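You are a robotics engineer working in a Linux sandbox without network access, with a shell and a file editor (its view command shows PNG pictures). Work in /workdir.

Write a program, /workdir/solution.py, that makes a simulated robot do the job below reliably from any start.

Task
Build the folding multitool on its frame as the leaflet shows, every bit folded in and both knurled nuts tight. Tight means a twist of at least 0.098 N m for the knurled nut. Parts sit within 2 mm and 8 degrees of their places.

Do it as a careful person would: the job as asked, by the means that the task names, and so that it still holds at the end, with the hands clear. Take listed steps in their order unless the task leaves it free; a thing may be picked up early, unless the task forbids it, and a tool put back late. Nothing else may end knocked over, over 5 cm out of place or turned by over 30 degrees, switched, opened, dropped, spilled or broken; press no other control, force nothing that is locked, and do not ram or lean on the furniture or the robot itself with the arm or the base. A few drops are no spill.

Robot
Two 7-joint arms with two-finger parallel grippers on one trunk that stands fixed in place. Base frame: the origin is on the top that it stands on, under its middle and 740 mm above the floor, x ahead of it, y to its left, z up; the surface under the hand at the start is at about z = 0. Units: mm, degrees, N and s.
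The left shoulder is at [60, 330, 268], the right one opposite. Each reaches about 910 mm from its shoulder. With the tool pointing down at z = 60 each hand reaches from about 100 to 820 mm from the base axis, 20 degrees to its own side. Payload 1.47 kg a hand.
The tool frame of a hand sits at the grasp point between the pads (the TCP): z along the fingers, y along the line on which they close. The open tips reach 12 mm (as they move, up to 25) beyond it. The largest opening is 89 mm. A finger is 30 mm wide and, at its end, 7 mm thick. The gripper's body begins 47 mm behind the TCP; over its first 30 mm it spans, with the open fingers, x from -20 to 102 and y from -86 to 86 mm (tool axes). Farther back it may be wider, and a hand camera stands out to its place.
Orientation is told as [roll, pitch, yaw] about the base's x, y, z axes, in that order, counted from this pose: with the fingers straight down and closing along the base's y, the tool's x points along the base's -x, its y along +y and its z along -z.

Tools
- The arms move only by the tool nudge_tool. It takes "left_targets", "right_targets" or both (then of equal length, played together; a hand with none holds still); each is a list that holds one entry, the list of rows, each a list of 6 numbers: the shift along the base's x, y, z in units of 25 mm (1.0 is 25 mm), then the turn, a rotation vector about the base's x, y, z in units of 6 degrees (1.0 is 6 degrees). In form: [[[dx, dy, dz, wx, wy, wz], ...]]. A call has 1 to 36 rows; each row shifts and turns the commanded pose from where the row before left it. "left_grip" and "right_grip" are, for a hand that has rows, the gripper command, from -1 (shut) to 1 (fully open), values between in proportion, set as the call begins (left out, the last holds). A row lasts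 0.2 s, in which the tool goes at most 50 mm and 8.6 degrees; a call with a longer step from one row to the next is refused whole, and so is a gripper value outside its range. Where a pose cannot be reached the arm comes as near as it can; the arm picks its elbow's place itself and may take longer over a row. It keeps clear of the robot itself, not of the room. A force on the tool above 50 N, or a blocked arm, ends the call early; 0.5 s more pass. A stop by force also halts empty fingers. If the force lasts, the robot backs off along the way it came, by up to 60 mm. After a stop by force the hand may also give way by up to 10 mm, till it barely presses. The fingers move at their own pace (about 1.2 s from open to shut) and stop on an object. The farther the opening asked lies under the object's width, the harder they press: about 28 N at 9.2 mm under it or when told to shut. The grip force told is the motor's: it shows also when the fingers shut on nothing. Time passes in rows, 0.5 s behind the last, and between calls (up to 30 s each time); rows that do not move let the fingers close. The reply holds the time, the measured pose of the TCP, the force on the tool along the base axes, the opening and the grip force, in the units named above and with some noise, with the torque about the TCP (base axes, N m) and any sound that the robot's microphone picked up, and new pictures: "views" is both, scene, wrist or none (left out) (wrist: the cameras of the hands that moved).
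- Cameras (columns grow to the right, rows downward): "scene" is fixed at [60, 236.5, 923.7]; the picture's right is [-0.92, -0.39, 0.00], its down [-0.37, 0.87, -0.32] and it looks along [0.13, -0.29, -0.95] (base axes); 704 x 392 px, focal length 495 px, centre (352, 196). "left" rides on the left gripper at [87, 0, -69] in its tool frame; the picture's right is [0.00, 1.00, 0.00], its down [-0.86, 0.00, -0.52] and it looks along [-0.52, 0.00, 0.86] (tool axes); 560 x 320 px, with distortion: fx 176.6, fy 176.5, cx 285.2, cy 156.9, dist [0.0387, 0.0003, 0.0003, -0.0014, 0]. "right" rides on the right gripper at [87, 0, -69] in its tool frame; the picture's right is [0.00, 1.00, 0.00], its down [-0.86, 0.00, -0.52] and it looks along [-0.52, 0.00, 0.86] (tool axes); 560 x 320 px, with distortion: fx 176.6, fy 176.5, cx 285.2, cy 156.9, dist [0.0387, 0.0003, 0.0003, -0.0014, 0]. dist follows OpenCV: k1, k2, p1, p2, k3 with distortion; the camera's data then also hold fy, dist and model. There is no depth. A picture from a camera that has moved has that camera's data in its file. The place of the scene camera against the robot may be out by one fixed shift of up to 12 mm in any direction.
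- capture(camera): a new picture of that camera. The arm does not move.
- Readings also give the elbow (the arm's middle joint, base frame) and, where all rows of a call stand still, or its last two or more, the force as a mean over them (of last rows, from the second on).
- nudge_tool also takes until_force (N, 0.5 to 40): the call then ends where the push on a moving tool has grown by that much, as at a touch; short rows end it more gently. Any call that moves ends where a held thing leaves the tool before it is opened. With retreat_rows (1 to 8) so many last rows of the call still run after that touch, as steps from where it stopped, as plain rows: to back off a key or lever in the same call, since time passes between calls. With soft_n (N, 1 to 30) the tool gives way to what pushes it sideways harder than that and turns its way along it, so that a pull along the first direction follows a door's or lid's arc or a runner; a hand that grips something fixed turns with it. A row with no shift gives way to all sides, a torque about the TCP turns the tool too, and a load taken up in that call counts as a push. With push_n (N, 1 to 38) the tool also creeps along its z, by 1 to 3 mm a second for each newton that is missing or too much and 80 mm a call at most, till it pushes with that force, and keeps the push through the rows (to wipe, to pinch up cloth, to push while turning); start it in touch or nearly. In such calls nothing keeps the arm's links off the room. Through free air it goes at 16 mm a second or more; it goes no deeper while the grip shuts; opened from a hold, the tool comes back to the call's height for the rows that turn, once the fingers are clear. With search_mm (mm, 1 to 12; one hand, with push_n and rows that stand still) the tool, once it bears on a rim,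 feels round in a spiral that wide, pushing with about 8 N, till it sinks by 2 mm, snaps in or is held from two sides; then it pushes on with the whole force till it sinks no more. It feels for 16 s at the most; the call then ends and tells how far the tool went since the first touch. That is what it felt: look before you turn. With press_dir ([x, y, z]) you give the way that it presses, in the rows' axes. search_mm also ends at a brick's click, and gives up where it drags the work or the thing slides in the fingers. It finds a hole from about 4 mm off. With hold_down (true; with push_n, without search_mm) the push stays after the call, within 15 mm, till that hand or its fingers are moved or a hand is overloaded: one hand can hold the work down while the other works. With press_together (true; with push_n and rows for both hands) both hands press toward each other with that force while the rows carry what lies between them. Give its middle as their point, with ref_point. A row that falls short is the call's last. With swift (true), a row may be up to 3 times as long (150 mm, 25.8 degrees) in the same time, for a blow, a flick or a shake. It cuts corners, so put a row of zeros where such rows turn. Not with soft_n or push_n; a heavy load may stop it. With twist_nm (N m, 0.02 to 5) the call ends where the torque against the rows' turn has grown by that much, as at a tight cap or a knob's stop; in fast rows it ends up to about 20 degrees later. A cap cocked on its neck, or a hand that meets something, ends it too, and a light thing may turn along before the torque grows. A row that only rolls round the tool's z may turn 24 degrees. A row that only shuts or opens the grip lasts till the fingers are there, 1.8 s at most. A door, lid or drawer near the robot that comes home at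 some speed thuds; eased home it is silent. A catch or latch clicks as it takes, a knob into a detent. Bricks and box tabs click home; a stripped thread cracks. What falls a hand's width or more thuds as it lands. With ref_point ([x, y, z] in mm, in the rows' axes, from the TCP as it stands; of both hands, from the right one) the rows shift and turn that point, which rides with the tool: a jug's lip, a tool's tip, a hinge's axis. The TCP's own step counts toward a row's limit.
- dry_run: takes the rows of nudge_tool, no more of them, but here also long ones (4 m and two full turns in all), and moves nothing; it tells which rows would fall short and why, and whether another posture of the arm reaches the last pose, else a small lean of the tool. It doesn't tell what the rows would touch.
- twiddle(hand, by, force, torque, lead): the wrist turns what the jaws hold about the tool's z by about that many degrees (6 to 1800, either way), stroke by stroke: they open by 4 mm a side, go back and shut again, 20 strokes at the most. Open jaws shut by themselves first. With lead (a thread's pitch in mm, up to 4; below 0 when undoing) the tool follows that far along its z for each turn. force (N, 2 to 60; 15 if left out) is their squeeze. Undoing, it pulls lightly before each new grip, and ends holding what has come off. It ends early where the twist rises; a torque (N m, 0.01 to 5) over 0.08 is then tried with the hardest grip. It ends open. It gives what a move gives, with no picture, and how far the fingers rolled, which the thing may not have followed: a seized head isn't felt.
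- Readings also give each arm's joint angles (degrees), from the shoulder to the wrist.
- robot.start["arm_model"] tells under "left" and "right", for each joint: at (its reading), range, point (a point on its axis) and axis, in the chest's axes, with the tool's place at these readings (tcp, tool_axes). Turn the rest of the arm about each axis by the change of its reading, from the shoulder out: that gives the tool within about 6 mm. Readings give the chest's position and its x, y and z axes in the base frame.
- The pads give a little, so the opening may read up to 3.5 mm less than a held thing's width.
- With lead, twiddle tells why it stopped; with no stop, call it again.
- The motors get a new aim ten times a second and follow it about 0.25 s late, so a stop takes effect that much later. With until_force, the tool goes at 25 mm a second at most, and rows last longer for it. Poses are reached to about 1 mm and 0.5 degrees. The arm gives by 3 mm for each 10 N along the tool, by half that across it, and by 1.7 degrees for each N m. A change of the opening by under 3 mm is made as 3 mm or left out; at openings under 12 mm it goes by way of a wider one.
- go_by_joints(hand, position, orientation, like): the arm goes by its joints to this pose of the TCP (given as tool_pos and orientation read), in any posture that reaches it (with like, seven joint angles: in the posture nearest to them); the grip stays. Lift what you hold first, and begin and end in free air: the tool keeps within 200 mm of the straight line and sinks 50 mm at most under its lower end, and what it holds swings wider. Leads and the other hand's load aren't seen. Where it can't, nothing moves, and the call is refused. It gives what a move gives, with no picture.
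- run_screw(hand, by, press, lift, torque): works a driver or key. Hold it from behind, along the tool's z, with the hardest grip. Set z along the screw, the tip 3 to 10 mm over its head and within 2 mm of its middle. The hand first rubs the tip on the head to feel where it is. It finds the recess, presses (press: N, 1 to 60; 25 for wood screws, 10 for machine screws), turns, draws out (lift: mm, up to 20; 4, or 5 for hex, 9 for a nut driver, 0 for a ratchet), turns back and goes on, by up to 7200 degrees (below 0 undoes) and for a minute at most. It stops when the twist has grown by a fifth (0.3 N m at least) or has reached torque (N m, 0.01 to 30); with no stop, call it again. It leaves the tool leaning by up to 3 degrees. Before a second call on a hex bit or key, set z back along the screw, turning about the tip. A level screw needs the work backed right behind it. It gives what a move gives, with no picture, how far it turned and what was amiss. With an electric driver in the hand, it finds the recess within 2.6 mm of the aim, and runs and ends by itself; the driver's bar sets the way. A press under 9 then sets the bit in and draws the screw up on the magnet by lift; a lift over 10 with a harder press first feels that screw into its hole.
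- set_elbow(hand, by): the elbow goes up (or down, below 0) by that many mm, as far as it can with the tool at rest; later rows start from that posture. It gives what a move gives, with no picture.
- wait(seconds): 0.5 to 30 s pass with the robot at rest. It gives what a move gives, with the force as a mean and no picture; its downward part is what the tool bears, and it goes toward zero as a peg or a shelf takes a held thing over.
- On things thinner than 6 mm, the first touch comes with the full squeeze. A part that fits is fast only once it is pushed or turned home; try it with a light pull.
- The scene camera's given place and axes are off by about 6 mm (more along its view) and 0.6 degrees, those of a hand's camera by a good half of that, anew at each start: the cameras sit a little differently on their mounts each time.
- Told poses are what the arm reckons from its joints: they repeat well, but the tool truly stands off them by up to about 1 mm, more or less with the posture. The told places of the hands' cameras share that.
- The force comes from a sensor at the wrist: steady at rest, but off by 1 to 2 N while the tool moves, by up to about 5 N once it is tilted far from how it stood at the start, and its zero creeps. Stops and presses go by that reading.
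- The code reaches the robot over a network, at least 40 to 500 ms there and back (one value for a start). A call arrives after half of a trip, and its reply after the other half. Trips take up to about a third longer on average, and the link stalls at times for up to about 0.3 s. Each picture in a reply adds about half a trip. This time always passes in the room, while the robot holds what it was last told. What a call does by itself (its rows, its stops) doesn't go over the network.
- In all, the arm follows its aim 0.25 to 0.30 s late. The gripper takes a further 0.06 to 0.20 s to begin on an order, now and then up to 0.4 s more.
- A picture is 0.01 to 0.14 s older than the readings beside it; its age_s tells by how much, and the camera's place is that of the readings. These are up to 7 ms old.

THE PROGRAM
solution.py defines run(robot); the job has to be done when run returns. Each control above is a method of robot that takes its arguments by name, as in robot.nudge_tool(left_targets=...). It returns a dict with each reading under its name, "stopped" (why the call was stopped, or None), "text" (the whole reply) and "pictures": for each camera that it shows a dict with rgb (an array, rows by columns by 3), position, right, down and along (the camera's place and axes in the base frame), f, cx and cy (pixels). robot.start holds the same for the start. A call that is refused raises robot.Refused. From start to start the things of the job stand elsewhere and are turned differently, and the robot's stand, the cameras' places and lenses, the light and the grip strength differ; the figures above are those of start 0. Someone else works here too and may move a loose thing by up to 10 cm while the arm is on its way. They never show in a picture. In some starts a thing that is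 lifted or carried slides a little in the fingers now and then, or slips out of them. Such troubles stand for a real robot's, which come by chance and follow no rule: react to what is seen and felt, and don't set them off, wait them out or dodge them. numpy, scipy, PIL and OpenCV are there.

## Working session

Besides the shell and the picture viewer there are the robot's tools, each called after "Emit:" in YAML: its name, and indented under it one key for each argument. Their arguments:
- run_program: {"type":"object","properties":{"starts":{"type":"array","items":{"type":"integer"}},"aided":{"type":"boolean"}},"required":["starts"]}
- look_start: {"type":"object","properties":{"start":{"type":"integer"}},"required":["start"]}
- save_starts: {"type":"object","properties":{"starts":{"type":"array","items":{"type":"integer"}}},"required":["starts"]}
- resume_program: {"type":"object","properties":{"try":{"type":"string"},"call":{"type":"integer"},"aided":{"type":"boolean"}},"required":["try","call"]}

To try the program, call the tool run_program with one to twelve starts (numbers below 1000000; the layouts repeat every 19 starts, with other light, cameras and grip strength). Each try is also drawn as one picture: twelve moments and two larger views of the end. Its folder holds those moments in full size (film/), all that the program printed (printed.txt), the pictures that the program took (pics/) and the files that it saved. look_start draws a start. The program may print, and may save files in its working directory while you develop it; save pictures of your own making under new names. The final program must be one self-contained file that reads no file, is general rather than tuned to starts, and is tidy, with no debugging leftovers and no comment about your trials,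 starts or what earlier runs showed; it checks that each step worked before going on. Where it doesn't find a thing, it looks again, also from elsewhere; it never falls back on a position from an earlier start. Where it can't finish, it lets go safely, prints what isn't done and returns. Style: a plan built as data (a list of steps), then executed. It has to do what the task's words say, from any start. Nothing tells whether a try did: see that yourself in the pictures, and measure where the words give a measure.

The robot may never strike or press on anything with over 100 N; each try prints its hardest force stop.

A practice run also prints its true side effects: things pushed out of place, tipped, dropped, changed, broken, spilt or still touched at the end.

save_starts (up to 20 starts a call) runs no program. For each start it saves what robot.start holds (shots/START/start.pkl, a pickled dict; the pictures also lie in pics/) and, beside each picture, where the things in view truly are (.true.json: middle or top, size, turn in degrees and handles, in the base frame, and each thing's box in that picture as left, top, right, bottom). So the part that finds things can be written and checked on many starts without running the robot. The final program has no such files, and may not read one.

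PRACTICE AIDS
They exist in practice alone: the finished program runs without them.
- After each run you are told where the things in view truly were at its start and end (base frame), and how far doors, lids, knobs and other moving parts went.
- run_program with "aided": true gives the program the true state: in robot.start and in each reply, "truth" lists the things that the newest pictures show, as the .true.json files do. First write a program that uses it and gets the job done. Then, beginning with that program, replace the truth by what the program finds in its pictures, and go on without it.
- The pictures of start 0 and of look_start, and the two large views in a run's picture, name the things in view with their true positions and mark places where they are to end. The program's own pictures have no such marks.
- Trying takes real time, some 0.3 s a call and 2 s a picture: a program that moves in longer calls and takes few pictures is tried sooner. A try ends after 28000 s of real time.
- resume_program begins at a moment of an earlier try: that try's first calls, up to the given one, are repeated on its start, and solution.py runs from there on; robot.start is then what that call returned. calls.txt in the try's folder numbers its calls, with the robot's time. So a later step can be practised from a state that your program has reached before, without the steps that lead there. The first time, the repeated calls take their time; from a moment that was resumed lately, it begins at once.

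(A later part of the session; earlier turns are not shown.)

Emit:
run_program:
  starts: [0,1,2,3,4,5,6,7]
  aided: true

```text
start 0: the program ran to its end; ended at 93 s after 71 calls; force stops 0; side effects: none; picture: runs/011_start0/film.png
truly, at the start (base frame, mm): blue hex bit middle [305.0, 214.0, 24.0], turned -90.0 degrees; green star bit middle [250.0, 113.0, 24.0], turned -90.0 degrees; red hex bit middle [195.0, 213.0, 24.0], turned -90.0 degrees; brass spacer middle [195.0, -205.0, 24.0], turned -90.0 degrees; purple cross bit middle [360.0, 114.0, 24.0], turned -90.0 degrees; brass spacer middle [243.0, -115.0, 24.0], turned -90.0 degrees; orange hex bit middle [250.0, 213.0, 24.0], turned -90.0 degrees; brass spacer middle [243.0, -160.0, 24.0], turned -90.0 degrees; black side plate middle [355.0, -165.0, 23.0], turned -90.0 degrees; knurled nut middle [119.0, 100.0, 5.0], turned -78.0 degrees; knurled nut middle [406.0, -182.0, 14.0], turned -155.0 degrees; multitool leaflet middle [551.0, -18.0, 133.0], turned -92.0 degrees; multitool frame middle [260.0, -5.0, 45.0], turned -90.0 degrees; multitool job board middle [285.0, -5.0, 14.0], turned -90.0 degrees
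truly, at the end (base frame, mm): blue hex bit middle [305.0, 214.0, 24.0], turned -90.0 degrees; brass spacer middle [195.0, -115.0, 24.0], turned -90.0 degrees; green star bit middle [250.0, 114.0, 24.0], turned -90.0 degrees; brass spacer middle [195.0, -160.0, 24.0], turned -90.0 degrees; red hex bit middle [195.0, 213.0, 24.0], turned -90.0 degrees; brass spacer middle [195.0, -205.0, 24.0], turned -90.0 degrees; purple cross bit middle [360.0, 113.0, 24.0], turned -90.0 degrees; brass spacer middle [243.0, -115.0, 24.0], turned -90.0 degrees; orange hex bit middle [250.0, 214.0, 24.0], turned -90.0 degrees; brass spacer middle [243.0, -160.0, 24.0], turned -90.0 degrees; black side plate middle [355.0, -165.0, 23.0], turned -90.0 degrees; knurled nut middle [119.0, 100.0, 5.0], turned -78.0 degrees; knurled nut middle [406.0, -182.0, 14.0], turned -155.0 degrees; multitool frame middle [260.0, -5.0, 45.0], turned -90.0 degrees; multitool job board middle [285.0, -5.0, 14.0], turned -90.0 degrees; multitool leaflet middle [551.0, -18.0, 133.0], turned -92.0 degrees
4.5] yaw -90.0 tilt 0 gap 11.9 
  a 26.1 rel [ 0.3  0.9 23.8] yaw -90.0 tilt 0 gap 11.9 
  b 27.9 rel [ 1.2  0.8 24.1] yaw -90.0 tilt 0 gap 11.9 
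  b 29.1 rel [ 0.4  1.3 24.5] yaw -90.0 tilt 0 gap 11.9 
  b 30.4 rel [ 0.7 -0.1 24.3] yaw -90.0 tilt 0 gap 11.9 
  b 31.4 rel [ 0.6  1.2 23.9] yaw -90.0 tilt 0 gap 11.9 
right grip 28 at [242.2, -160.3, 50.6] [0.0, 0.0, -90.1] F [0.0, -0.1, 0.1] M [0.04, 0.0, 0.01] gap 28.4 0.1 t 34.5  []
right grip 0 at [249.4, 117.1, 48.3] [0.0, -0.1, -90.1] F [0.0, -0.1, 0.2] M [0.01, 0.0, -0.01] gap 6.8 27.3 t 42.0  []
green up 43.2 rel [-4.2  0.4 25.1] yaw -90.0 tilt 0 gap 6.8 
  a 44.5 rel [-3.5  0.7 24.2] yaw -90.0 tilt 0 gap 6.8 
  b 45.9 rel [-3.6  0.1 24.8] yaw -90.0 tilt 0 gap 6.8 
  b 47.2 rel [-4.2  1.4 25. ] yaw -90.0 tilt 0 gap 6.8 
  b 49.3 rel [-3.9  0.8 25. ] yaw -90.0 tilt 0 gap 6.8 
  b 50.3 rel [-3.7  0.5 24.3] yaw -90.0 tilt 0 gap 6.8 
right grip 28 at [249.4, 117.0, 50.8] [-0.1, 0.1, -90.1] F [-0.2, 0.0, 0.2] M [0.01, -0.04, 0.01] gap 28.1 0.1 t 53.6  []
right grip 0 at [358.8, 117.4, 48.0] [-0.2, 0.1, -90.1] F [-0.3, 0.3, 0.5] M [-0.04, -0.05, 0.0] gap 6.8 27.8 t 59.5  []
purple up 60.8 rel [-4.1  0.5 24.8] yaw -90.0 tilt 0 gap 6.8 
  a 62.1 rel [-4.4  0.4 24.5] yaw -90.0 tilt 0 gap 6.8 
  b 63.7 rel [-4.   0.9 24.5] yaw -90.0 tilt 0 gap 6.8 
  b 65.7 rel [-3.7  0.7 24.5] yaw -90.0 tilt 0 gap 6.8 
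  b 68.3 rel [-4.   0.8 25. ] yaw -90.0 tilt 0 gap 6.8 
  b 70.2 rel [-3.5  1.2 24.3] yaw -90.0 tilt 0 gap 6.8 
right grip 28 at [359.8, 117.3, 50.1] [-0.2, 0.1, -90.1] F [-0.3, -0.1, 0.3] M [0.04, -0.03, 0.0] gap 28.1 0.0 t 73.2  []
right grip 0 at [354.6, -164.8, 48.9] [-0.3, 0.0, -90.1] F [-0.1, -1.5, 4.0] M [-0.02, 0.03, 0.0] gap 0.0 22.1 t 79.4  []
right to [ 355. -165.   58.] at [354.9, -164.5, 55.0] [-0.3, 0.1, -90.0] F [0.0, 0.3, -0.2] M [-0.05, -0.01, -0.01] gap 0.0 22.7 t 80.3 stopped in row 3 (right hand): the held thing left the tool; the commanded pose is now the []
plate up 80.3 rel [-0.6  0.3 32. ] yaw -90.0 tilt 0 gap 0.0 stopped in row 3 (right hand): the held thing left the tool; the comma
  a 81.5 rel [-0.3  0.7 87. ] yaw -90.0 tilt 0 gap 0.0 
  b 83.9 rel [-160.3   35.    86.9] yaw -90.0 tilt 0 gap 0.0 
  b 85.3 rel [-60.   35.   57.1] yaw -90.0 tilt 0 gap 0.0 
  b 87.1 rel [-0.9 -0.  87.4] yaw -90.0 tilt 0 gap 0.0 
  b 88.2 rel [-0.8 -0.  38.9] yaw -90.0 tilt 0 gap 0.0 
right grip 28 at [354.9, -164.3, 49.2] [-0.3, 0.1, -90.1] F [0.1, 0.3, 0.1] M [-0.03, 0.02, -0.01] gap 28.1 0.1 t 91.4  []

start 1: the program ran to its end; ended at 125 s after 67 calls; force stops 0; side effects: none; picture: runs/011_start1/film.png
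truly, at the start (base frame, mm): blue hex bit middle [355.0, 214.0, 24.0], turned -90.0 degrees; brass spacer middle [245.0, -115.0, 24.0], turned -90.0 degrees; green star bit middle [300.0, 114.0, 24.0], turned -90.0 degrees; brass spacer middle [245.0, -160.0, 24.0], turned -90.0 degrees; red hex bit middle [245.0, 213.0, 24.0], turned -90.0 degrees; brass spacer middle [245.0, -205.0, 24.0], turned -90.0 degrees; purple cross bit middle [410.0, 114.0, 24.0], turned -90.0 degrees; brass spacer middle [293.0, -115.0, 24.0], turned -90.0 degrees; orange hex bit middle [300.0, 214.0, 24.0], turned -90.0 degrees; brass spacer middle [293.0, -160.0, 24.0], turned -90.0 degrees; black side plate middle [405.0, -165.0, 23.0], turned -90.0 degrees; knurled nut middle [158.0, -186.0, 5.0], turned 37.0 degrees; knurled nut middle [436.0, -109.0, 14.0], turned -99.0 degrees; multitool frame middle [310.0, -5.0, 45.0], turned -90.0 degrees; multitool job board middle [335.0, -5.0, 14.0], turned -90.0 degrees; multitool leaflet middle [601.0, -13.0, 133.0], turned -92.0 degrees
truly, at the end (base frame, mm): blue hex bit middle [355.0, 213.0, 24.0], turned -90.0 degrees; brass spacer middle [244.0, -115.0, 24.0], turned -90.0 degrees; green star bit middle [351.0, 28.0, 12.0], turned -90.0 degrees; brass spacer middle [244.0, -160.0, 24.0], turned -90.0 degrees; red hex bit middle [245.0, 214.0, 24.0], turned -90.0 degrees; brass spacer middle [244.0, -205.0, 24.0], turned -90.0 degrees; purple cross bit middle [409.0, 114.0, 24.0], turned -90.0 degrees; brass spacer middle [308.0, -113.0, 12.0], turned -87.0 degrees; orange hex bit middle [300.0, 214.0, 24.0], turned -90.0 degrees; brass spacer middle [338.0, -70.0, 12.0], turned -79.0 degrees; black side plate middle [404.0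, -165.0, 23.0], turned -90.0 degrees; knurled nut middle [158.0, -186.0, 5.0], turned 37.0 degrees; knurled nut middle [435.0, -109.0, 14.0], turned -99.0 degrees; multitool frame middle [309.0, -5.0, 45.0], turned -90.0 degrees; multitool job board middle [334.0, -5.0, 14.0], turned -90.0 degrees; multitool leaflet middle [601.0, -13.0, 133.0], turned -92.0 degrees
.4  []
spacer up 31.0 rel [ 0.8  0.  24.1] yaw -89.0 tilt 1 gap 11.8 
  a 33.0 rel [ 0.4 -0.5 25. ] yaw -89.0 tilt 1 gap 11.8 
right to [370.  -5. 110.] at [368.2, -6.6, 110.3] [-0.2, -0.3, -90.0] F [0.5, -0.3, 0.1] M [0.05, 0.09, 0.0] gap 0.0 21.7 t 35.0 stopped in row 5 (right hand): the held thing left the tool; the commanded pose is now the []
  b 35.0 rel [-62.9 -29.9  98.7] yaw -79.0 tilt 0 gap 0.0 stopped in row 5 (right hand): the held thing left the tool; the comma
right grip 28 at [295.5, -158.8, 49.3] [-0.1, -0.2, -90.0] F [0.2, 0.2, -0.5] M [-0.02, 0.04, 0.0] gap 28.1 0.0 t 51.5  []
right grip 0 at [300.5, 118.2, 46.8] [-0.3, -0.2, -89.8] F [-2.5, -0.2, -0.1] M [0.04, 0.08, 0.06] gap 6.7 26.7 t 58.9  []
green up 60.4 rel [-3.8 -0.7 22.9] yaw -90.0 tilt 1 gap 6.7 
  a 62.5 rel [-3.7 -0.3 23.7] yaw -90.0 tilt 1 gap 6.7 
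right to [370.  -5. 110.] at [371.7, -3.8, 110.2] [-0.2, -0.1, -90.0] F [0.6, 0.0, -0.1] M [0.0, 0.09, 0.0] gap 0.0 22.0 t 64.3 stopped in row 4 (right hand): the held thing left the tool; the commanded pose is now the []
  b 64.3 rel [ 32.  -20.4  98.2] yaw -90.0 tilt 0 gap 0.0 stopped in row 4 (right hand): the held thing left the tool; the comma
right grip 28 at [299.1, 115.3, 47.7] [-0.1, -0.2, -90.0] F [0.9, -0.5, -0.4] M [0.07, 0.14, 0.0] gap 28.1 0.0 t 79.3  []
right grip 0 at [409.4, 115.5, 45.4] [-0.1, -0.2, -90.1] F [1.3, -0.4, -0.3] M [0.01, -0.01, -0.03] gap 6.7 27.0 t 85.8  []
purple up 87.3 rel [-2.  -0.6 22.2] yaw -91.0 tilt 0 gap 6.7 
  a 89.3 rel [-1.6 -0.3 21.9] yaw -90.0 tilt 0 gap 6.7 
  b 91.0 rel [-2.3 -0.5 22. ] yaw -90.0 tilt 0 gap 6.7 
  b 92.5 rel [-2.3 -1.  21.4] yaw -90.0 tilt 0 gap 6.7 
  b 94.7 rel [-2.4 -0.4 22.3] yaw -90.0 tilt 0 gap 6.7 
  b 96.8 rel [-2.5 -0.1 22.2] yaw -90.0 tilt 0 gap 6.7 
right grip 28 at [409.5, 115.6, 47.4] [-0.1, 0.0, -90.0] F [0.8, 0.5, -0.5] M [-0.07, 0.12, 0.0] gap 28.1 0.1 t 101.8  []
right grip 0 at [404.4, -165.5, 45.4] [-0.1, 0.0, -90.0] F [0.3, 0.0, -0.3] M [0.01, 0.07, 0.0] gap 15.9 26.9 t 109.3  []
plate up 110.9 rel [ 0.8  0.  22.9] yaw -90.0 tilt 0 gap 15.9 
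  a 112.9 rel [ 0.5 -1.  22.3] yaw -90.0 tilt 0 gap 15.9 
  b 114.8 rel [ 0.5 -0.2 23. ] yaw -90.0 tilt 0 gap 15.9 
  b 116.5 rel [ 0.1 -0.2 22.3] yaw -90.0 tilt 0 gap 15.9 
  b 118.1 rel [ 1.1 -0.5 22.3] yaw -90.0 tilt 0 gap 15.9 
  b 119.4 rel [ 1.1 -0.6 22.1] yaw -90.0 tilt 0 gap 15.9 
right grip 28 at [404.1, -165.9, 47.7] [-0.1, 0.0, -90.0] F [0.1, 0.0, -0.4] M [0.01, 0.01, 0.0] gap 28.1 0.0 t 123.5  []

start 2: the program ran to its end; ended at 90 s after 71 calls; force stops 0; side effects: none; picture: runs/011_start2/film.png
truly, at the start (base frame, mm): blue hex bit middle [355.0, 263.0, 24.0], turned -90.0 degrees; green star bit middle [300.0, 163.0, 24.0], turned -90.0 degrees; red hex bit middle [245.0, 263.0, 24.0], turned -90.0 degrees; purple cross bit middle [410.0, 163.0, 24.0], turned -90.0 degrees; brass spacer middle [293.0, -65.0, 24.0], turned -90.0 degrees; orange hex bit middle [300.0, 263.0, 24.0], turned -90.0 degrees; brass spacer middle [293.0, -110.0, 24.0], turned -90.0 degrees; black side plate middle [405.0, -115.0, 23.0], turned -90.0 degrees; knurled nut middle [461.0, 45.0, 14.0], turned -85.0 degrees; knurled nut middle [205.0, -31.0, 14.0], turned 86.0 degrees; multitool leaflet middle [597.0, 56.0, 133.0], turned -90.0 degrees; multitool frame middle [310.0, 45.0, 45.0], turned -90.0 degrees; multitool job board middle [335.0, 45.0, 14.0], turned -90.0 degrees
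truly, at the end (base frame, mm): blue hex bit middle [355.0, 263.0, 24.0], turned -90.0 degrees; brass spacer middle [245.0, -65.0, 24.0], turned -90.0 degrees; green star bit middle [300.0, 164.0, 24.0], turned -90.0 degrees; brass spacer middle [245.0, -110.0, 24.0], turned -90.0 degrees; red hex bit middle [245.0, 263.0, 24.0], turned -90.0 degrees; brass spacer middle [245.0, -155.0, 24.0], turned -90.0 degrees; purple cross bit middle [410.0, 163.0, 24.0], turned -90.0 degrees; brass spacer middle [293.0, -65.0, 24.0], turned -90.0 degrees; orange hex bit middle [300.0, 263.0, 24.0], turned -90.0 degrees; brass spacer middle [293.0, -110.0, 24.0], turned -89.0 degrees; black side plate middle [405.0, -115.0, 23.0], turned -90.0 degrees; knurled nut middle [461.0, 45.0, 14.0], turned -86.0 degrees; knurled nut middle [205.0, -31.0, 14.0], turned 86.0 degrees; multitool frame middle [310.0, 45.0, 45.0], turned -90.0 degrees; multitool job board middle [335.0, 45.0, 14.0], turned -90.0 degrees; multitool leaflet middle [597.0, 56.0, 133.0], turned -90.0 degrees
1] M [0.02, -0.03, 0.01] gap 12.0 28.0 t 23.9  []
spacer up 25.2 rel [-0.2 -0.1 23.9] yaw -90.0 tilt 0 gap 12.0 
  a 26.4 rel [-0.1 -0.  24.1] yaw -90.0 tilt 0 gap 12.0 
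  b 28.9 rel [-0.5 -0.3 24.1] yaw -90.0 tilt 0 gap 12.0 
  b 31.0 rel [-0.   0.2 23.1] yaw -90.0 tilt 0 gap 12.0 
  b 32.2 rel [-0.2 -0.  24.2] yaw -90.0 tilt 0 gap 12.0 
  b 33.3 rel [-0.4 -0.1 23.6] yaw -90.0 tilt 0 gap 12.0 
right to [ 293.  -110.    49.5] at [293.3, -108.4, 50.2] [0.0, 0.0, -89.9] F [0.2, -0.1, 0.3] M [0.01, -0.01, 0.01] gap 12.0 27.7 t 35.4 stopped in row 5 (right hand): the force on the tool changed by as much as was asked; the  []
right grip 28 at [293.2, -108.4, 50.1] [0.0, 0.0, -89.9] F [0.0, 0.0, 0.0] M [0.0, 0.0, 0.01] gap 28.3 0.0 t 36.7  []
right grip 0 at [300.0, 167.8, 48.1] [0.0, 0.0, -89.9] F [-0.1, -0.1, 0.1] M [0.01, -0.02, 0.01] gap 6.7 27.9 t 44.4  []
green up 45.7 rel [-4.  -0.  23.7] yaw -90.0 tilt 0 gap 6.7 
  a 46.9 rel [-4.2 -0.6 23.6] yaw -90.0 tilt 0 gap 6.7 
  b 48.4 rel [-4.  -0.4 24.3] yaw -90.0 tilt 0 gap 6.7 
  b 49.6 rel [-3.7 -0.7 24.6] yaw -90.0 tilt 0 gap 6.7 
  b 51.5 rel [-4.4 -0.5 24.4] yaw -90.0 tilt 0 gap 6.7 
  b 52.6 rel [-3.9 -0.1 23.8] yaw -90.0 tilt 0 gap 6.7 
right grip 28 at [299.9, 168.3, 50.4] [0.0, 0.1, -89.9] F [-0.1, -0.1, 0.0] M [0.01, -0.01, 0.01] gap 28.0 0.0 t 55.8  []
right grip 0 at [409.9, 168.1, 47.4] [0.0, 0.0, -89.9] F [-0.2, 0.0, -0.1] M [0.01, -0.02, 0.0] gap 6.7 27.5 t 61.0  []
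purple up 62.3 rel [-4.7  0.3 23.9] yaw -90.0 tilt 0 gap 6.7 
  a 63.5 rel [-5.1 -0.1 24.4] yaw -90.0 tilt 0 gap 6.7 
  b 65.0 rel [-4.7 -0.7 24.4] yaw -90.0 tilt 0 gap 6.7 
  b 66.3 rel [-4.8 -0.4 24.2] yaw -90.0 tilt 0 gap 6.7 
  b 68.1 rel [-4.9 -0.4 23.5] yaw -90.0 tilt 0 gap 6.7 
  b 69.2 rel [-4.9 -0.4 24.4] yaw -90.0 tilt 0 gap 6.7 
right grip 28 at [410.3, 168.1, 50.0] [0.0, 0.0, -89.9] F [0.1, -0.1, 0.0] M [0.01, 0.01, 0.0] gap 28.0 0.1 t 72.3  []
right grip 0 at [405.7, -113.5, 48.1] [0.0, 0.0, -89.9] F [-0.1, -0.2, 0.1] M [0.0, -0.01, 0.0] gap 16.0 28.0 t 78.5  []
plate up 79.8 rel [-1.2 -0.4 24.8] yaw -90.0 tilt 0 gap 16.0 
  a 81.0 rel [-1.4 -0.2 25.4] yaw -90.0 tilt 0 gap 16.0 
  b 82.7 rel [-1.5  0.2 25. ] yaw -90.0 tilt 0 gap 16.0 
  b 84.0 rel [-1.1  0.2 25.4] yaw -90.0 tilt 0 gap 16.0 
  b 85.1 rel [-1.2  0.2 25.6] yaw -90.0 tilt 0 gap 16.0 
  b 86.1 rel [-1.6 -0.3 25.4] yaw -90.0 tilt 0 gap 16.0 
right grip 28 at [405.4, -113.6, 49.4] [0.0, 0.0, -89.9] F [0.2, -0.1, 0.0] M [0.02, 0.02, 0.0] gap 28.3 0.0 t 89.2  []

start 3: the program ran to its end; ended at 85 s after 71 calls; force stops 0; side effects: none; picture: runs/011_start3/film.png
truly, at the start (base frame, mm): blue hex bit middle [305.0, 263.0, 24.0], turned -90.0 degrees; green star bit middle [250.0, 163.0, 24.0], turned -90.0 degrees; red hex bit middle [195.0, 263.0, 24.0], turned -90.0 degrees; purple cross bit middle [360.0, 163.0, 24.0], turned -90.0 degrees; brass spacer middle [243.0, -65.0, 24.0], turned -90.0 degrees; orange hex bit middle [250.0, 263.0, 24.0], turned -90.0 degrees; brass spacer middle [243.0, -110.0, 24.0], turned -90.0 degrees; black side plate middle [355.0, -115.0, 23.0], turned -90.0 degrees; knurled nut middle [218.0, 86.0, 14.0], turned 39.0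 degrees; knurled nut middle [115.0, -81.0, 5.0], turned 18.0 degrees; multitool leaflet middle [543.0, 70.0, 133.0], turned -88.0 degrees; multitool frame middle [260.0, 45.0, 45.0], turned -90.0 degrees; multitool job board middle [285.0, 45.0, 14.0], turned -90.0 degrees
truly, at the end (base frame, mm): blue hex bit middle [305.0, 263.0, 24.0], turned -90.0 degrees; brass spacer middle [196.0, -65.0, 24.0], turned -90.0 degrees; green star bit middle [250.0, 163.0, 24.0], turned -90.0 degrees; brass spacer middle [197.0, -110.0, 24.0], turned -90.0 degrees; red hex bit middle [195.0, 263.0, 24.0], turned -90.0 degrees; brass spacer middle [197.0, -155.0, 24.0], turned -90.0 degrees; purple cross bit middle [361.0, 163.0, 24.0], turned -90.0 degrees; brass spacer middle [245.0, -65.0, 24.0], turned -90.0 degrees; orange hex bit middle [250.0, 263.0, 24.0], turned -90.0 degrees; brass spacer middle [244.0, -110.0, 24.0], turned -90.0 degrees; black side plate middle [344.0, -113.0, 11.0], turned -90.0 degrees; knurled nut middle [219.0, 86.0, 14.0], turned 39.0 degrees; knurled nut middle [115.0, -81.0, 5.0], turned 18.0 degrees; multitool frame middle [261.0, 45.0, 45.0], turned -90.0 degrees; multitool job board middle [286.0, 45.0, 14.0], turned -90.0 degrees; multitool leaflet middle [543.0, 70.0, 133.0], turned -88.0 degrees
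0.0, 0.0] gap 12.0 24.3 t 22.1  []
spacer up 23.3 rel [-0.4  0.5 24.7] yaw -90.0 tilt 1 gap 12.0 
  a 24.4 rel [-1.1  0.3 24.5] yaw -90.0 tilt 1 gap 12.0 
  b 26.0 rel [-1.3 -0.  25.3] yaw -90.0 tilt 1 gap 12.0 
  b 27.4 rel [-1.2 -0.  25.1] yaw -90.0 tilt 1 gap 12.0 
  b 28.6 rel [-0.6  0.5 24.5] yaw -90.0 tilt 1 gap 12.0 
  b 29.6 rel [-0.5  0.5 25. ] yaw -90.0 tilt 1 gap 12.0 
right grip 28 at [243.0, -109.1, 50.0] [-0.2, 0.0, -89.8] F [0.2, -0.1, 0.0] M [0.01, 0.01, 0.01] gap 28.8 0.1 t 32.5  []
right grip 0 at [249.9, 167.6, 47.9] [-0.2, -0.1, -89.8] F [0.0, -0.3, 0.0] M [0.04, 0.0, 0.01] gap 6.7 24.0 t 38.4  []
green up 39.6 rel [-3.6  0.3 24. ] yaw -90.0 tilt 0 gap 6.7 
  a 40.9 rel [-4.4 -0.3 24.7] yaw -90.0 tilt 0 gap 6.7 
  b 42.2 rel [-4.4 -0.2 24.6] yaw -90.0 tilt 0 gap 6.7 
  b 43.4 rel [-4.8 -0.2 24.6] yaw -90.0 tilt 0 gap 6.7 
  b 45.2 rel [-4.5  0.3 24. ] yaw -90.0 tilt 1 gap 6.7 
  b 46.2 rel [-4.1  0.1 24.1] yaw -90.0 tilt 1 gap 6.7 
right grip 28 at [249.5, 167.5, 49.5] [0.1, 0.1, -89.8] F [0.0, -0.1, -0.1] M [0.03, -0.01, 0.01] gap 27.9 0.0 t 49.1  []
right grip 0 at [359.8, 167.9, 48.0] [-0.1, 0.0, -90.0] F [-0.1, -0.1, -0.2] M [0.01, -0.02, 0.01] gap 6.7 24.0 t 54.1  []
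purple up 55.3 rel [-4.1  0.4 24.4] yaw -90.0 tilt 0 gap 6.7 
  a 56.4 rel [-4.5  0.3 24.7] yaw -90.0 tilt 0 gap 6.7 
  b 58.6 rel [-4.2  0.5 24.5] yaw -90.0 tilt 0 gap 6.7 
  b 59.8 rel [-4.5 -0.3 24.2] yaw -90.0 tilt 0 gap 6.7 
  b 62.3 rel [-4.2 -0.2 24.3] yaw -90.0 tilt 0 gap 6.7 
  b 63.3 rel [-3.8  0.1 24.4] yaw -90.0 tilt 0 gap 6.7 
right grip 28 at [359.9, 167.6, 50.1] [-0.1, 0.0, -90.0] F [0.1, 0.2, 0.2] M [-0.04, 0.01, 0.01] gap 27.9 0.0 t 66.2  []
right grip 0 at [353.2, -113.2, 51.3] [-0.6, -0.2, -89.9] F [-7.6, -1.2, 9.5] M [-0.02, 0.29, 0.0] gap 6.7 23.6 t 73.7  []
plate up 75.0 rel [-1.7  0.1 27. ] yaw -90.0 tilt 87 gap 4.0 
  a 76.1 rel [-1.4 -0.4 26.3] yaw -90.0 tilt 87 gap 4.0 
  b 77.7 rel [-1.9 -0.7 26.9] yaw -90.0 tilt 88 gap 4.0 
  b 79.6 rel [-1.5 -0.5 26.7] yaw -90.0 tilt 88 gap 4.0 
  b 80.6 rel [-1.3 -0.7 26.5] yaw -90.0 tilt 88 gap 4.0 
  b 81.6 rel [-1.3 -0.3 26.9] yaw -90.0 tilt 88 gap 4.0 
right to [ 355.  -115.    49.5] at [355.2, -112.4, 58.6] [-0.1, -0.1, -90.0] F [-0.4, 0.0, 0.9] M [-0.07, -0.02, -0.01] gap 4.0 22.0 t 83.1 stopped in row 4 (right hand): the force on the tool changed by as much as was asked; the  []
right grip 28 at [355.2, -112.4, 58.6] [-0.1, -0.1, -90.0] F [0.0, 0.1, 0.0] M [-0.02, 0.0, 0.02] gap 27.9 0.1 t 84.3  []

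start 4: the program ran to its end; ended at 97 s after 71 calls; force stops 0; side effects: none; picture: runs/011_start4/film.png
truly, at the start (base frame, mm): blue hex bit middle [355.0, 164.0, 24.0], turned -90.0 degrees; brass spacer middle [245.0, -165.0, 24.0], turned -90.0 degrees; green star bit middle [300.0, 64.0, 24.0], turned -90.0 degrees; brass spacer middle [245.0, -210.0, 24.0], turned -90.0 degrees; red hex bit middle [245.0, 163.0, 24.0], turned -90.0 degrees; brass spacer middle [245.0, -255.0, 24.0], turned -90.0 degrees; purple cross bit middle [410.0, 64.0, 24.0], turned -90.0 degrees; brass spacer middle [293.0, -165.0, 24.0], turned -90.0 degrees; orange hex bit middle [300.0, 164.0, 24.0], turned -90.0 degrees; brass spacer middle [293.0, -210.0, 24.0], turned -90.0 degrees; black side plate middle [405.0, -215.0, 23.0], turned -90.0 degrees; knurled nut middle [176.0, 40.0, 5.0], turned -53.0 degrees; knurled nut middle [432.0, -294.0, 14.0], turned 58.0 degrees; multitool frame middle [310.0, -55.0, 45.0], turned -90.0 degrees; multitool job board middle [335.0, -55.0, 14.0], turned -90.0 degrees; multitool leaflet middle [589.0, -85.0, 133.0], turned -89.0 degrees
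truly, at the end (base frame, mm): blue hex bit middle [356.0, 163.0, 24.0], turned -90.0 degrees; brass spacer middle [248.0, -166.0, 24.0], turned -90.0 degrees; green star bit middle [302.0, 63.0, 24.0], turned -89.0 degrees; brass spacer middle [249.0, -211.0, 24.0], turned -90.0 degrees; red hex bit middle [246.0, 162.0, 24.0], turned -90.0 degrees; brass spacer middle [249.0, -256.0, 24.0], turned -90.0 degrees; purple cross bit middle [412.0, 64.0, 24.0], turned -89.0 degrees; brass spacer middle [297.0, -159.0, 15.0], turned -19.0 degrees; orange hex bit middle [301.0, 163.0, 24.0], turned -90.0 degrees; brass spacer middle [301.0, -204.0, 15.0], turned -40.0 degrees; black side plate middle [393.0, -214.0, 11.0], turned -94.0 degrees; knurled nut middle [176.0, 40.0, 5.0], turned -53.0 degrees; knurled nut middle [436.0, -294.0, 14.0], turned 58.0 degrees; multitool frame middle [313.0, -55.0, 45.0], turned -90.0 degrees; multitool job board middle [338.0, -55.0, 14.0], turned -90.0 degrees; multitool leaflet middle [589.0, -85.0, 133.0], turned -89.0 degrees
0, -90.1] F [0.0, 0.7, 0.5] M [-0.06, 0.0, 0.0] gap 12.1 28.2 t 38.1 stopped in row 5 (right hand): the force on the tool changed by as much as was asked; the  []
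right grip 28 at [293.0, -208.5, 50.2] [-0.2, 0.0, -90.1] F [0.3, 0.2, 0.0] M [-0.03, 0.03, -0.01] gap 28.4 0.1 t 39.5  []
right grip 0 at [299.2, 68.4, 47.3] [-0.3, 0.1, -90.0] F [-2.1, 1.1, 0.2] M [0.0, 0.07, 0.06] gap 6.8 27.9 t 47.2  []
green up 48.5 rel [-4.9  1.1 23.4] yaw -90.0 tilt 1 gap 6.8 
  a 49.8 rel [-4.3  1.8 24. ] yaw -90.0 tilt 1 gap 6.8 
  b 51.3 rel [-5.2  1.1 23.7] yaw -90.0 tilt 1 gap 6.8 
  b 52.6 rel [-5.6  1.  23.7] yaw -90.0 tilt 1 gap 6.8 
  b 54.5 rel [-4.7  1.1 23.5] yaw -90.0 tilt 1 gap 6.8 
  b 55.6 rel [-5.1  1.9 23.9] yaw -90.0 tilt 1 gap 6.8 
right grip 28 at [299.9, 67.9, 49.0] [-0.2, 0.0, -90.2] F [0.2, 0.0, 0.0] M [0.01, 0.03, -0.01] gap 27.9 0.0 t 59.0  []
right grip 0 at [409.1, 67.9, 47.5] [-0.3, 0.0, -90.2] F [-0.5, 0.0, 0.1] M [-0.05, 0.05, 0.02] gap 6.8 28.2 t 64.4  []
purple up 65.7 rel [-3.7  1.5 23.9] yaw -90.0 tilt 1 gap 6.8 
  a 67.0 rel [-4.6  1.8 23.4] yaw -90.0 tilt 1 gap 6.8 
  b 68.7 rel [-4.6  0.9 23.5] yaw -90.0 tilt 1 gap 6.8 
  b 70.0 rel [-3.8  0.7 23.7] yaw -90.0 tilt 1 gap 6.8 
  b 71.8 rel [-4.2  1.2 23.9] yaw -90.0 tilt 1 gap 6.8 
  b 72.9 rel [-4.   1.4 23.2] yaw -90.0 tilt 1 gap 6.8 
right to [410.   67.   49.5] at [409.5, 68.2, 49.9] [-0.3, 0.0, -90.2] F [-0.3, 0.2, 0.0] M [0.0, -0.02, 0.0] gap 6.8 27.4 t 75.1 stopped in row 5 (right hand): the force on the tool changed by as much as was asked; the  []
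right grip 28 at [409.5, 68.2, 49.8] [-0.3, 0.0, -90.2] F [-0.3, -0.1, -0.1] M [0.01, -0.05, 0.0] gap 27.9 0.0 t 76.4  []
right grip 0 at [398.2, -213.4, 47.7] [-1.1, -0.3, -89.9] F [-12.6, 1.2, 5.9] M [0.06, 0.34, 0.03] gap 4.0 26.0 t 83.0  []
plate up 84.2 rel [-1.   1.1 21.5] yaw -90.0 tilt 90 gap 4.0 
  a 85.5 rel [-0.9  1.3 21.7] yaw -90.0 tilt 90 gap 4.0 
  b 87.5 rel [-0.4  1.3 21.8] yaw -90.0 tilt 89 gap 4.0 
  b 89.0 rel [-1.2  1.2 21.1] yaw -90.0 tilt 90 gap 4.0 
  b 91.0 rel [-1.4  1.4 21.4] yaw -90.0 tilt 90 gap 4.0 
  b 92.0 rel [-1.5  1.6 22.2] yaw -90.0 tilt 90 gap 4.0 
right to [ 405.  -215.    49.5] at [404.9, -212.8, 53.7] [-0.2, -0.2, -90.1] F [-0.3, 0.4, -0.2] M [-0.04, 0.02, -0.02] gap 4.0 25.9 t 94.0 stopped in row 5 (right hand): the force on the tool changed by as much as was asked; the  []
right grip 28 at [404.9, -213.0, 54.6] [-0.2, -0.2, -90.1] F [0.0, 0.1, 0.0] M [-0.01, -0.02, 0.0] gap 27.9 0.0 t 96.1  []

start 5: the program ran to its end; ended at 107 s after 71 calls; force stops 0; side effects: none; picture: runs/011_start5/film.png
truly, at the start (base frame, mm): blue hex bit middle [355.0, 214.0, 24.0], turned -90.0 degrees; brass spacer middle [245.0, -115.0, 24.0], turned -90.0 degrees; green star bit middle [300.0, 114.0, 24.0], turned -90.0 degrees; brass spacer middle [245.0, -160.0, 24.0], turned -90.0 degrees; red hex bit middle [245.0, 214.0, 24.0], turned -90.0 degrees; brass spacer middle [245.0, -205.0, 24.0], turned -90.0 degrees; purple cross bit middle [410.0, 114.0, 24.0], turned -90.0 degrees; brass spacer middle [293.0, -115.0, 24.0], turned -90.0 degrees; orange hex bit middle [300.0, 214.0, 24.0], turned -90.0 degrees; brass spacer middle [293.0, -160.0, 24.0], turned -90.0 degrees; black side plate middle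 [405.0, -165.0, 23.0], turned -90.0 degrees; knurled nut middle [407.0, -216.0, 14.0], turned 17.0 degrees; knurled nut middle [201.0, 61.0, 14.0], turned -156.0 degrees; multitool frame middle [310.0, -5.0, 45.0], turned -90.0 degrees; multitool leaflet middle [610.0, 29.0, 133.0], turned -89.0 degrees; multitool job board middle [335.0, -5.0, 14.0], turned -90.0 degrees
truly, at the end (base frame, mm): blue hex bit middle [355.0, 214.0, 24.0], turned -90.0 degrees; brass spacer middle [245.0, -115.0, 24.0], turned -90.0 degrees; green star bit middle [300.0, 114.0, 24.0], turned -90.0 degrees; brass spacer middle [245.0, -160.0, 24.0], turned -90.0 degrees; red hex bit middle [245.0, 213.0, 24.0], turned -90.0 degrees; brass spacer middle [245.0, -205.0, 24.0], turned -90.0 degrees; purple cross bit middle [410.0, 114.0, 24.0], turned -90.0 degrees; brass spacer middle [293.0, -115.0, 24.0], turned -90.0 degrees; orange hex bit middle [300.0, 213.0, 24.0], turned -90.0 degrees; brass spacer middle [293.0, -160.0, 24.0], turned -90.0 degrees; black side plate middle [406.0, -165.0, 23.0], turned -90.0 degrees; knurled nut middle [407.0, -216.0, 14.0], turned 17.0 degrees; knurled nut middle [201.0, 61.0, 14.0], turned -156.0 degrees; multitool frame middle [310.0, -5.0, 45.0], turned -90.0 degrees; multitool job board middle [335.0, -5.0, 14.0], turned -90.0 degrees; multitool leaflet middle [610.0, 29.0, 133.0], turned -89.0 degrees
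 0.4 -0.2 24.5] yaw -90.0 tilt 0 gap 11.8 
  a 32.2 rel [ 0.1 -0.4 24.9] yaw -90.0 tilt 0 gap 11.8 
  b 34.8 rel [ 0.3 -0.6 24.4] yaw -90.0 tilt 0 gap 11.8 
  b 37.0 rel [ 0.2 -0.5 25. ] yaw -90.0 tilt 0 gap 11.8 
  b 38.5 rel [ 0.6  0.2 24.5] yaw -90.0 tilt 0 gap 11.8 
  b 39.7 rel [ 0.3 -0.1 24.9] yaw -90.0 tilt 0 gap 11.8 
right grip 28 at [293.0, -160.1, 50.2] [0.0, -0.1, -89.8] F [0.1, 0.1, 0.0] M [-0.03, 0.01, 0.0] gap 28.5 0.1 t 43.6  []
right grip 0 at [300.4, 117.1, 47.7] [0.0, -0.1, -89.8] F [0.1, 0.1, -0.1] M [-0.02, 0.0, 0.01] gap 6.7 28.0 t 50.5  []
green up 52.0 rel [-3.9 -0.4 24.7] yaw -90.0 tilt 0 gap 6.7 
  a 53.7 rel [-3.6 -0.3 24.5] yaw -90.0 tilt 0 gap 6.7 
  b 55.5 rel [-3.5 -0.2 23.5] yaw -90.0 tilt 0 gap 6.7 
  b 56.9 rel [-3.6 -0.  23.7] yaw -90.0 tilt 0 gap 6.7 
  b 59.0 rel [-3.3 -0.1 24.5] yaw -90.0 tilt 0 gap 6.7 
  b 60.4 rel [-3.7  0.2 24.3] yaw -90.0 tilt 0 gap 6.7 
right grip 28 at [300.0, 117.3, 50.1] [-0.1, 0.0, -90.0] F [0.3, 0.2, 0.1] M [-0.04, 0.05, 0.01] gap 28.1 0.2 t 64.2  []
right grip 0 at [410.2, 117.3, 48.0] [-0.1, 0.0, -90.0] F [0.3, 0.2, 0.0] M [-0.03, 0.04, 0.0] gap 6.7 27.7 t 70.2  []
purple up 71.6 rel [-3.8  0.3 24.2] yaw -90.0 tilt 0 gap 6.7 
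  a 73.5 rel [-4.1 -0.3 24.1] yaw -90.0 tilt 0 gap 6.7 
  b 75.2 rel [-4.2  0.3 24.7] yaw -90.0 tilt 0 gap 6.7 
  b 76.6 rel [-3.3 -0.2 24.1] yaw -90.0 tilt 0 gap 6.7 
  b 78.7 rel [-3.6  0.1 24.1] yaw -90.0 tilt 0 gap 6.7 
  b 79.9 rel [-3.8  0.5 24.9] yaw -90.0 tilt 0 gap 6.7 
right grip 28 at [410.3, 117.1, 50.0] [0.1, 0.2, -90.0] F [0.2, 0.2, 0.0] M [-0.05, 0.02, 0.01] gap 28.1 0.1 t 83.9  []
right grip 0 at [405.1, -165.1, 49.4] [0.0, 0.1, -90.0] F [-1.0, -0.6, 3.7] M [-0.06, 0.1, 0.0] gap 0.0 22.1 t 91.2  []
right to [ 405. -165.   58.] at [405.4, -164.2, 55.9] [0.1, 0.2, -90.0] F [0.1, 0.2, 0.4] M [-0.06, 0.02, 0.0] gap 0.0 23.1 t 92.3 stopped in row 3 (right hand): the held thing left the tool; the commanded pose is now the []
plate up 92.3 rel [-0.9  0.5 32.9] yaw -90.0 tilt 0 gap 0.0 stopped in row 3 (right hand): the held thing left the tool; the comma
  a 94.0 rel [-1.1 -0.  87.8] yaw -90.0 tilt 0 gap 0.0 
  b 95.9 rel [-161.6   35.9   87. ] yaw -90.0 tilt 0 gap 0.0 
  b 97.3 rel [-61.1  35.8  57.2] yaw -90.0 tilt 0 gap 0.0 
  b 99.3 rel [-1.1  0.7 86.7] yaw -90.0 tilt 0 gap 0.0 
  b 100.6 rel [-0.9  1.1 38.4] yaw -90.0 tilt 0 gap 0.0 
right grip 28 at [405.3, -164.0, 49.6] [0.1, 0.1, -90.0] F [0.5, 0.2, 0.5] M [-0.04, 0.08, 0.01] gap 28.1 0.1 t 105.4  []

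start 6: the program ran to its end; ended at 95 s after 71 calls; force stops 0; side effects: none; picture: runs/011_start6/film.png
truly, at the start (base frame, mm): blue hex bit middle [355.0, 214.0, 24.0], turned -90.0 degrees; brass spacer middle [245.0, -115.0, 24.0], turned -90.0 degrees; green star bit middle [300.0, 114.0, 24.0], turned -90.0 degrees; brass spacer middle [245.0, -160.0, 24.0], turned -90.0 degrees; red hex bit middle [245.0, 213.0, 24.0], turned -90.0 degrees; brass spacer middle [245.0, -205.0, 24.0], turned -90.0 degrees; purple cross bit middle [410.0, 114.0, 24.0], turned -90.0 degrees; brass spacer middle [293.0, -115.0, 24.0], turned -90.0 degrees; orange hex bit middle [300.0, 214.0, 24.0], turned -90.0 degrees; brass spacer middle [293.0, -160.0, 24.0], turned -90.0 degrees; black side plate middle [405.0, -165.0, 23.0], turned -90.0 degrees; knurled nut middle [231.0, 42.0, 14.0], turned 29.0 degrees; knurled nut middle [178.0, -268.0, 5.0], turned 71.0 degrees; multitool leaflet middle [601.0, -35.0, 133.0], turned -89.0 degrees; multitool frame middle [310.0, -5.0, 45.0], turned -90.0 degrees; multitool job board middle [335.0, -5.0, 14.0], turned -90.0 degrees
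truly, at the end (base frame, mm): blue hex bit middle [354.0, 213.0, 24.0], turned -90.0 degrees; brass spacer middle [244.0, -115.0, 24.0], turned -90.0 degrees; green star bit middle [299.0, 114.0, 24.0], turned -90.0 degrees; brass spacer middle [244.0, -160.0, 24.0], turned -90.0 degrees; red hex bit middle [244.0, 213.0, 24.0], turned -90.0 degrees; brass spacer middle [244.0, -205.0, 24.0], turned -90.0 degrees; purple cross bit middle [409.0, 114.0, 24.0], turned -90.0 degrees; brass spacer middle [292.0, -115.0, 24.0], turned -89.0 degrees; orange hex bit middle [299.0, 213.0, 24.0], turned -90.0 degrees; brass spacer middle [292.0, -160.0, 24.0], turned -87.0 degrees; black side plate middle [404.0, -165.0, 23.0], turned -90.0 degrees; knurled nut middle [230.0, 42.0, 14.0], turned 29.0 degrees; knurled nut middle [178.0, -268.0, 5.0], turned 71.0 degrees; multitool frame middle [309.0, -5.0, 45.0], turned -90.0 degrees; multitool job board middle [334.0, -5.0, 14.0], turned -90.0 degrees; multitool leaflet middle [601.0, -35.0, 133.0], turned -89.0 degrees
b 32.2 rel [ 0.  -0.4 25. ] yaw -90.0 tilt 1 gap 12.1 
  b 33.5 rel [ 0.6  0.2 24. ] yaw -90.0 tilt 1 gap 12.1 
  b 34.6 rel [-0.1 -0.5 24.6] yaw -90.0 tilt 1 gap 12.1 
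right to [ 293.  -160.    49.5] at [292.4, -158.7, 51.2] [0.1, 0.0, -90.1] F [0.1, -0.5, 0.5] M [0.05, 0.0, 0.01] gap 12.1 19.9 t 36.9 stopped in row 5 (right hand): the force on the tool changed by as much as was asked; the  []
right grip 28 at [292.4, -158.7, 51.1] [0.1, 0.0, -90.1] F [0.0, -0.2, 0.2] M [0.04, 0.0, 0.01] gap 28.9 0.0 t 38.2  []
right grip 0 at [299.5, 117.8, 47.8] [0.2, -0.1, -90.2] F [1.3, -0.3, 0.4] M [0.03, -0.05, -0.03] gap 6.6 19.4 t 45.9  []
green up 47.3 rel [-4.8 -0.  24.3] yaw -90.0 tilt 1 gap 6.6 
  a 48.7 rel [-4.6 -0.9 23.9] yaw -90.0 tilt 1 gap 6.6 
  b 50.2 rel [-4.7 -0.5 24. ] yaw -90.0 tilt 1 gap 6.6 
  b 51.7 rel [-4.3 -0.2 23.6] yaw -90.0 tilt 1 gap 6.6 
  b 53.6 rel [-4.7 -0.6 23.6] yaw -90.0 tilt 1 gap 6.6 
  b 54.8 rel [-4.2 -0.9 24.5] yaw -90.0 tilt 1 gap 6.6 
right grip 28 at [299.0, 117.8, 49.6] [0.1, -0.1, -90.1] F [0.1, -0.2, 0.1] M [0.05, 0.01, 0.0] gap 28.1 0.1 t 58.1  []
right grip 0 at [408.9, 117.9, 47.4] [0.2, -0.1, -90.2] F [1.8, -0.7, 0.4] M [0.04, -0.02, -0.03] gap 6.6 19.9 t 63.7  []
purple up 65.0 rel [-4.6 -0.4 23.2] yaw -90.0 tilt 1 gap 6.6 
  a 66.4 rel [-4.6 -0.5 24.2] yaw -90.0 tilt 1 gap 6.6 
  b 67.9 rel [-4.4 -0.  23.1] yaw -90.0 tilt 1 gap 6.6 
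  b 69.2 rel [-4.4 -0.2 23.4] yaw -90.0 tilt 1 gap 6.6 
  b 71.0 rel [-4.3 -0.2 25. ] yaw -90.0 tilt 0 gap 6.6 
  b 72.2 rel [-4.6 -0.8 25.2] yaw -90.0 tilt 0 gap 6.6 
right to [410.  117.   49.5] at [409.1, 118.1, 50.9] [0.1, -0.1, -90.1] F [0.3, 0.0, 0.5] M [0.0, 0.01, 0.0] gap 6.6 19.7 t 74.4 stopped in row 5 (right hand): the force on the tool changed by as much as was asked; the  []
right grip 28 at [409.1, 118.1, 50.9] [0.1, -0.1, -90.1] F [0.1, -0.1, 0.2] M [0.02, 0.01, 0.01] gap 28.1 0.1 t 75.9  []
right grip 0 at [404.0, -163.8, 47.6] [0.1, -0.1, -90.1] F [-0.1, -0.4, 0.2] M [0.05, 0.0, 0.01] gap 16.0 19.9 t 82.3  []
plate up 83.7 rel [-1.   0.1 24.9] yaw -90.0 tilt 0 gap 16.0 
  a 85.0 rel [-0.9 -0.  24.2] yaw -90.0 tilt 0 gap 16.0 
  b 86.8 rel [-0.7 -0.2 24.9] yaw -90.0 tilt 0 gap 16.0 
  b 88.1 rel [-1.2 -0.2 25. ] yaw -90.0 tilt 0 gap 16.0 
  b 89.3 rel [-1.3  0.1 24.3] yaw -90.0 tilt 0 gap 16.0 
  b 90.4 rel [-1.5 -0.4 24.3] yaw -90.0 tilt 0 gap 16.0 
right grip 28 at [404.4, -163.9, 49.4] [0.2, -0.2, -90.1] F [0.2, -0.2, 0.2] M [0.04, 0.03, 0.01] gap 28.1 0.0 t 93.7  []

start 7: the program ran to its end; ended at 111 s after 71 calls; force stops 0; side effects: none; picture: runs/011_start7/film.png
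truly, at the start (base frame, mm): blue hex bit middle [305.0, 164.0, 24.0], turned -90.0 degrees; brass spacer middle [195.0, -165.0, 24.0], turned -90.0 degrees; green star bit middle [250.0, 63.0, 24.0], turned -90.0 degrees; brass spacer middle [195.0, -210.0, 24.0], turned -90.0 degrees; red hex bit middle [195.0, 163.0, 24.0], turned -90.0 degrees; brass spacer middle [195.0, -255.0, 24.0], turned -90.0 degrees; purple cross bit middle [360.0, 64.0, 24.0], turned -90.0 degrees; brass spacer middle [243.0, -165.0, 24.0], turned -90.0 degrees; orange hex bit middle [250.0, 163.0, 24.0], turned -90.0 degrees; brass spacer middle [243.0, -210.0, 24.0], turned -90.0 degrees; black side plate middle [355.0, -215.0, 23.0], turned -90.0 degrees; knurled nut middle [389.0, -395.0, 5.0], turned 136.0 degrees; knurled nut middle [218.0, 0.0, 14.0], turned -124.0 degrees; multitool leaflet middle [547.0, -36.0, 133.0], turned -88.0 degrees; multitool frame middle [260.0, -55.0, 45.0], turned -90.0 degrees; multitool job board middle [285.0, -55.0, 14.0], turned -90.0 degrees
truly, at the end (base frame, mm): blue hex bit middle [305.0, 163.0, 24.0], turned -90.0 degrees; brass spacer middle [195.0, -165.0, 24.0], turned -90.0 degrees; green star bit middle [249.0, 64.0, 24.0], turned -91.0 degrees; brass spacer middle [195.0, -210.0, 24.0], turned -90.0 degrees; red hex bit middle [195.0, 163.0, 24.0], turned -90.0 degrees; brass spacer middle [195.0, -255.0, 24.0], turned -90.0 degrees; purple cross bit middle [359.0, 64.0, 24.0], turned -90.0 degrees; brass spacer middle [242.0, -165.0, 24.0], turned -90.0 degrees; orange hex bit middle [250.0, 163.0, 24.0], turned -90.0 degrees; brass spacer middle [242.0, -210.0, 24.0], turned -90.0 degrees; black side plate middle [354.0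, -215.0, 23.0], turned -90.0 degrees; knurled nut middle [389.0, -395.0, 5.0], turned 136.0 degrees; knurled nut middle [218.0, 0.0, 14.0], turned -124.0 degrees; multitool frame middle [260.0, -55.0, 45.0], turned -90.0 degrees; multitool job board middle [285.0, -55.0, 14.0], turned -90.0 degrees; multitool leaflet middle [547.0, -36.0, 133.0], turned -88.0 degrees
.3 24.2] yaw -90.0 tilt 1 gap 12.1 
  a 33.9 rel [ 0.6  0.6 24.5] yaw -90.0 tilt 1 gap 12.1 
  b 35.8 rel [ 0.7  0.  24.5] yaw -90.0 tilt 1 gap 12.1 
  b 37.5 rel [-0.   0.7 24.3] yaw -90.0 tilt 1 gap 12.1 
  b 39.0 rel [ 0.1  0.8 24. ] yaw -90.0 tilt 1 gap 12.1 
  b 40.3 rel [-0.1 -0.6 24.3] yaw -90.0 tilt 1 gap 12.1 
right grip 28 at [242.2, -209.6, 50.2] [0.0, 0.1, -90.0] F [0.1, 0.4, 0.2] M [-0.06, 0.02, 0.01] gap 28.8 0.0 t 44.3  []
right grip 0 at [249.3, 67.2, 48.0] [0.1, 0.0, -90.0] F [1.6, 0.0, 0.0] M [-0.03, 0.02, -0.04] gap 6.8 24.8 t 52.9  []
green up 54.4 rel [-4.   0.1 24. ] yaw -90.0 tilt 1 gap 6.8 
  a 56.3 rel [-3.5 -0.  24.2] yaw -90.0 tilt 1 gap 6.8 
  b 58.0 rel [-3.3 -0.4 24.3] yaw -90.0 tilt 1 gap 6.8 
  b 59.5 rel [-4.   0.6 24.1] yaw -90.0 tilt 1 gap 6.8 
  b 61.6 rel [-3.3 -0.4 24.4] yaw -90.0 tilt 1 gap 6.8 
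  b 62.9 rel [-3.5 -0.4 24.2] yaw -90.0 tilt 1 gap 6.8 
right grip 28 at [248.7, 67.8, 49.9] [0.0, 0.1, -90.0] F [0.1, 0.2, -0.1] M [-0.02, 0.01, 0.0] gap 27.9 0.1 t 66.9  []
right grip 0 at [359.2, 67.0, 48.1] [0.1, 0.1, -90.1] F [2.3, -0.5, 0.1] M [-0.03, -0.01, -0.03] gap 6.8 25.3 t 73.3  []
purple up 74.9 rel [-3.7  0.4 24.8] yaw -90.0 tilt 2 gap 6.8 
  a 76.8 rel [-3.1 -0.7 24.5] yaw -90.0 tilt 2 gap 6.8 
  b 78.5 rel [-3.3  0.3 24.2] yaw -90.0 tilt 2 gap 6.8 
  b 80.2 rel [-3.5  0.4 24.1] yaw -90.0 tilt 2 gap 6.8 
  b 82.3 rel [-3.3 -0.7 24.2] yaw -90.0 tilt 2 gap 6.8 
  b 83.6 rel [-3.7 -0.7 24.1] yaw -90.0 tilt 2 gap 6.8 
right grip 28 at [359.4, 67.7, 50.3] [0.0, 0.1, -90.0] F [0.3, 0.2, -0.2] M [-0.03, 0.06, 0.01] gap 27.9 0.0 t 87.8  []
right grip 0 at [354.3, -214.6, 49.3] [0.0, 0.0, -90.0] F [-1.2, -0.1, 4.1] M [-0.06, 0.04, 0.01] gap 0.0 18.7 t 95.1  []
right to [ 355. -215.   58.] at [354.3, -214.0, 55.8] [0.0, 0.1, -90.0] F [0.2, 0.3, -0.2] M [-0.04, 0.03, 0.01] gap 0.0 20.2 t 96.4 stopped in row 3 (right hand): the held thing left the tool; the commanded pose is now the []
plate up 96.4 rel [-1.1 -0.3 32.8] yaw -90.0 tilt 0 gap 0.0 stopped in row 3 (right hand): the held thing left the tool; the comma
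  a 98.3 rel [-0.8 -0.1 87. ] yaw -90.0 tilt 0 gap 0.0 
  b 100.2 rel [-160.9   34.8   87.3] yaw -90.0 tilt 0 gap 0.0 
  b 101.7 rel [-60.7  35.   56.8] yaw -90.0 tilt 0 gap 0.0 
  b 103.8 rel [-2.5 -0.  86.6] yaw -90.0 tilt 0 gap 0.0 
  b 105.1 rel [-1.9 -0.7 38.6] yaw -90.0 tilt 0 gap 0.0 
right grip 28 at [354.4, -213.1, 49.2] [0.0, 0.1, -90.0] F [0.2, 0.3, -0.1] M [-0.05, 0.02, 0.01] gap 27.9 0.0 t 109.3  []
```

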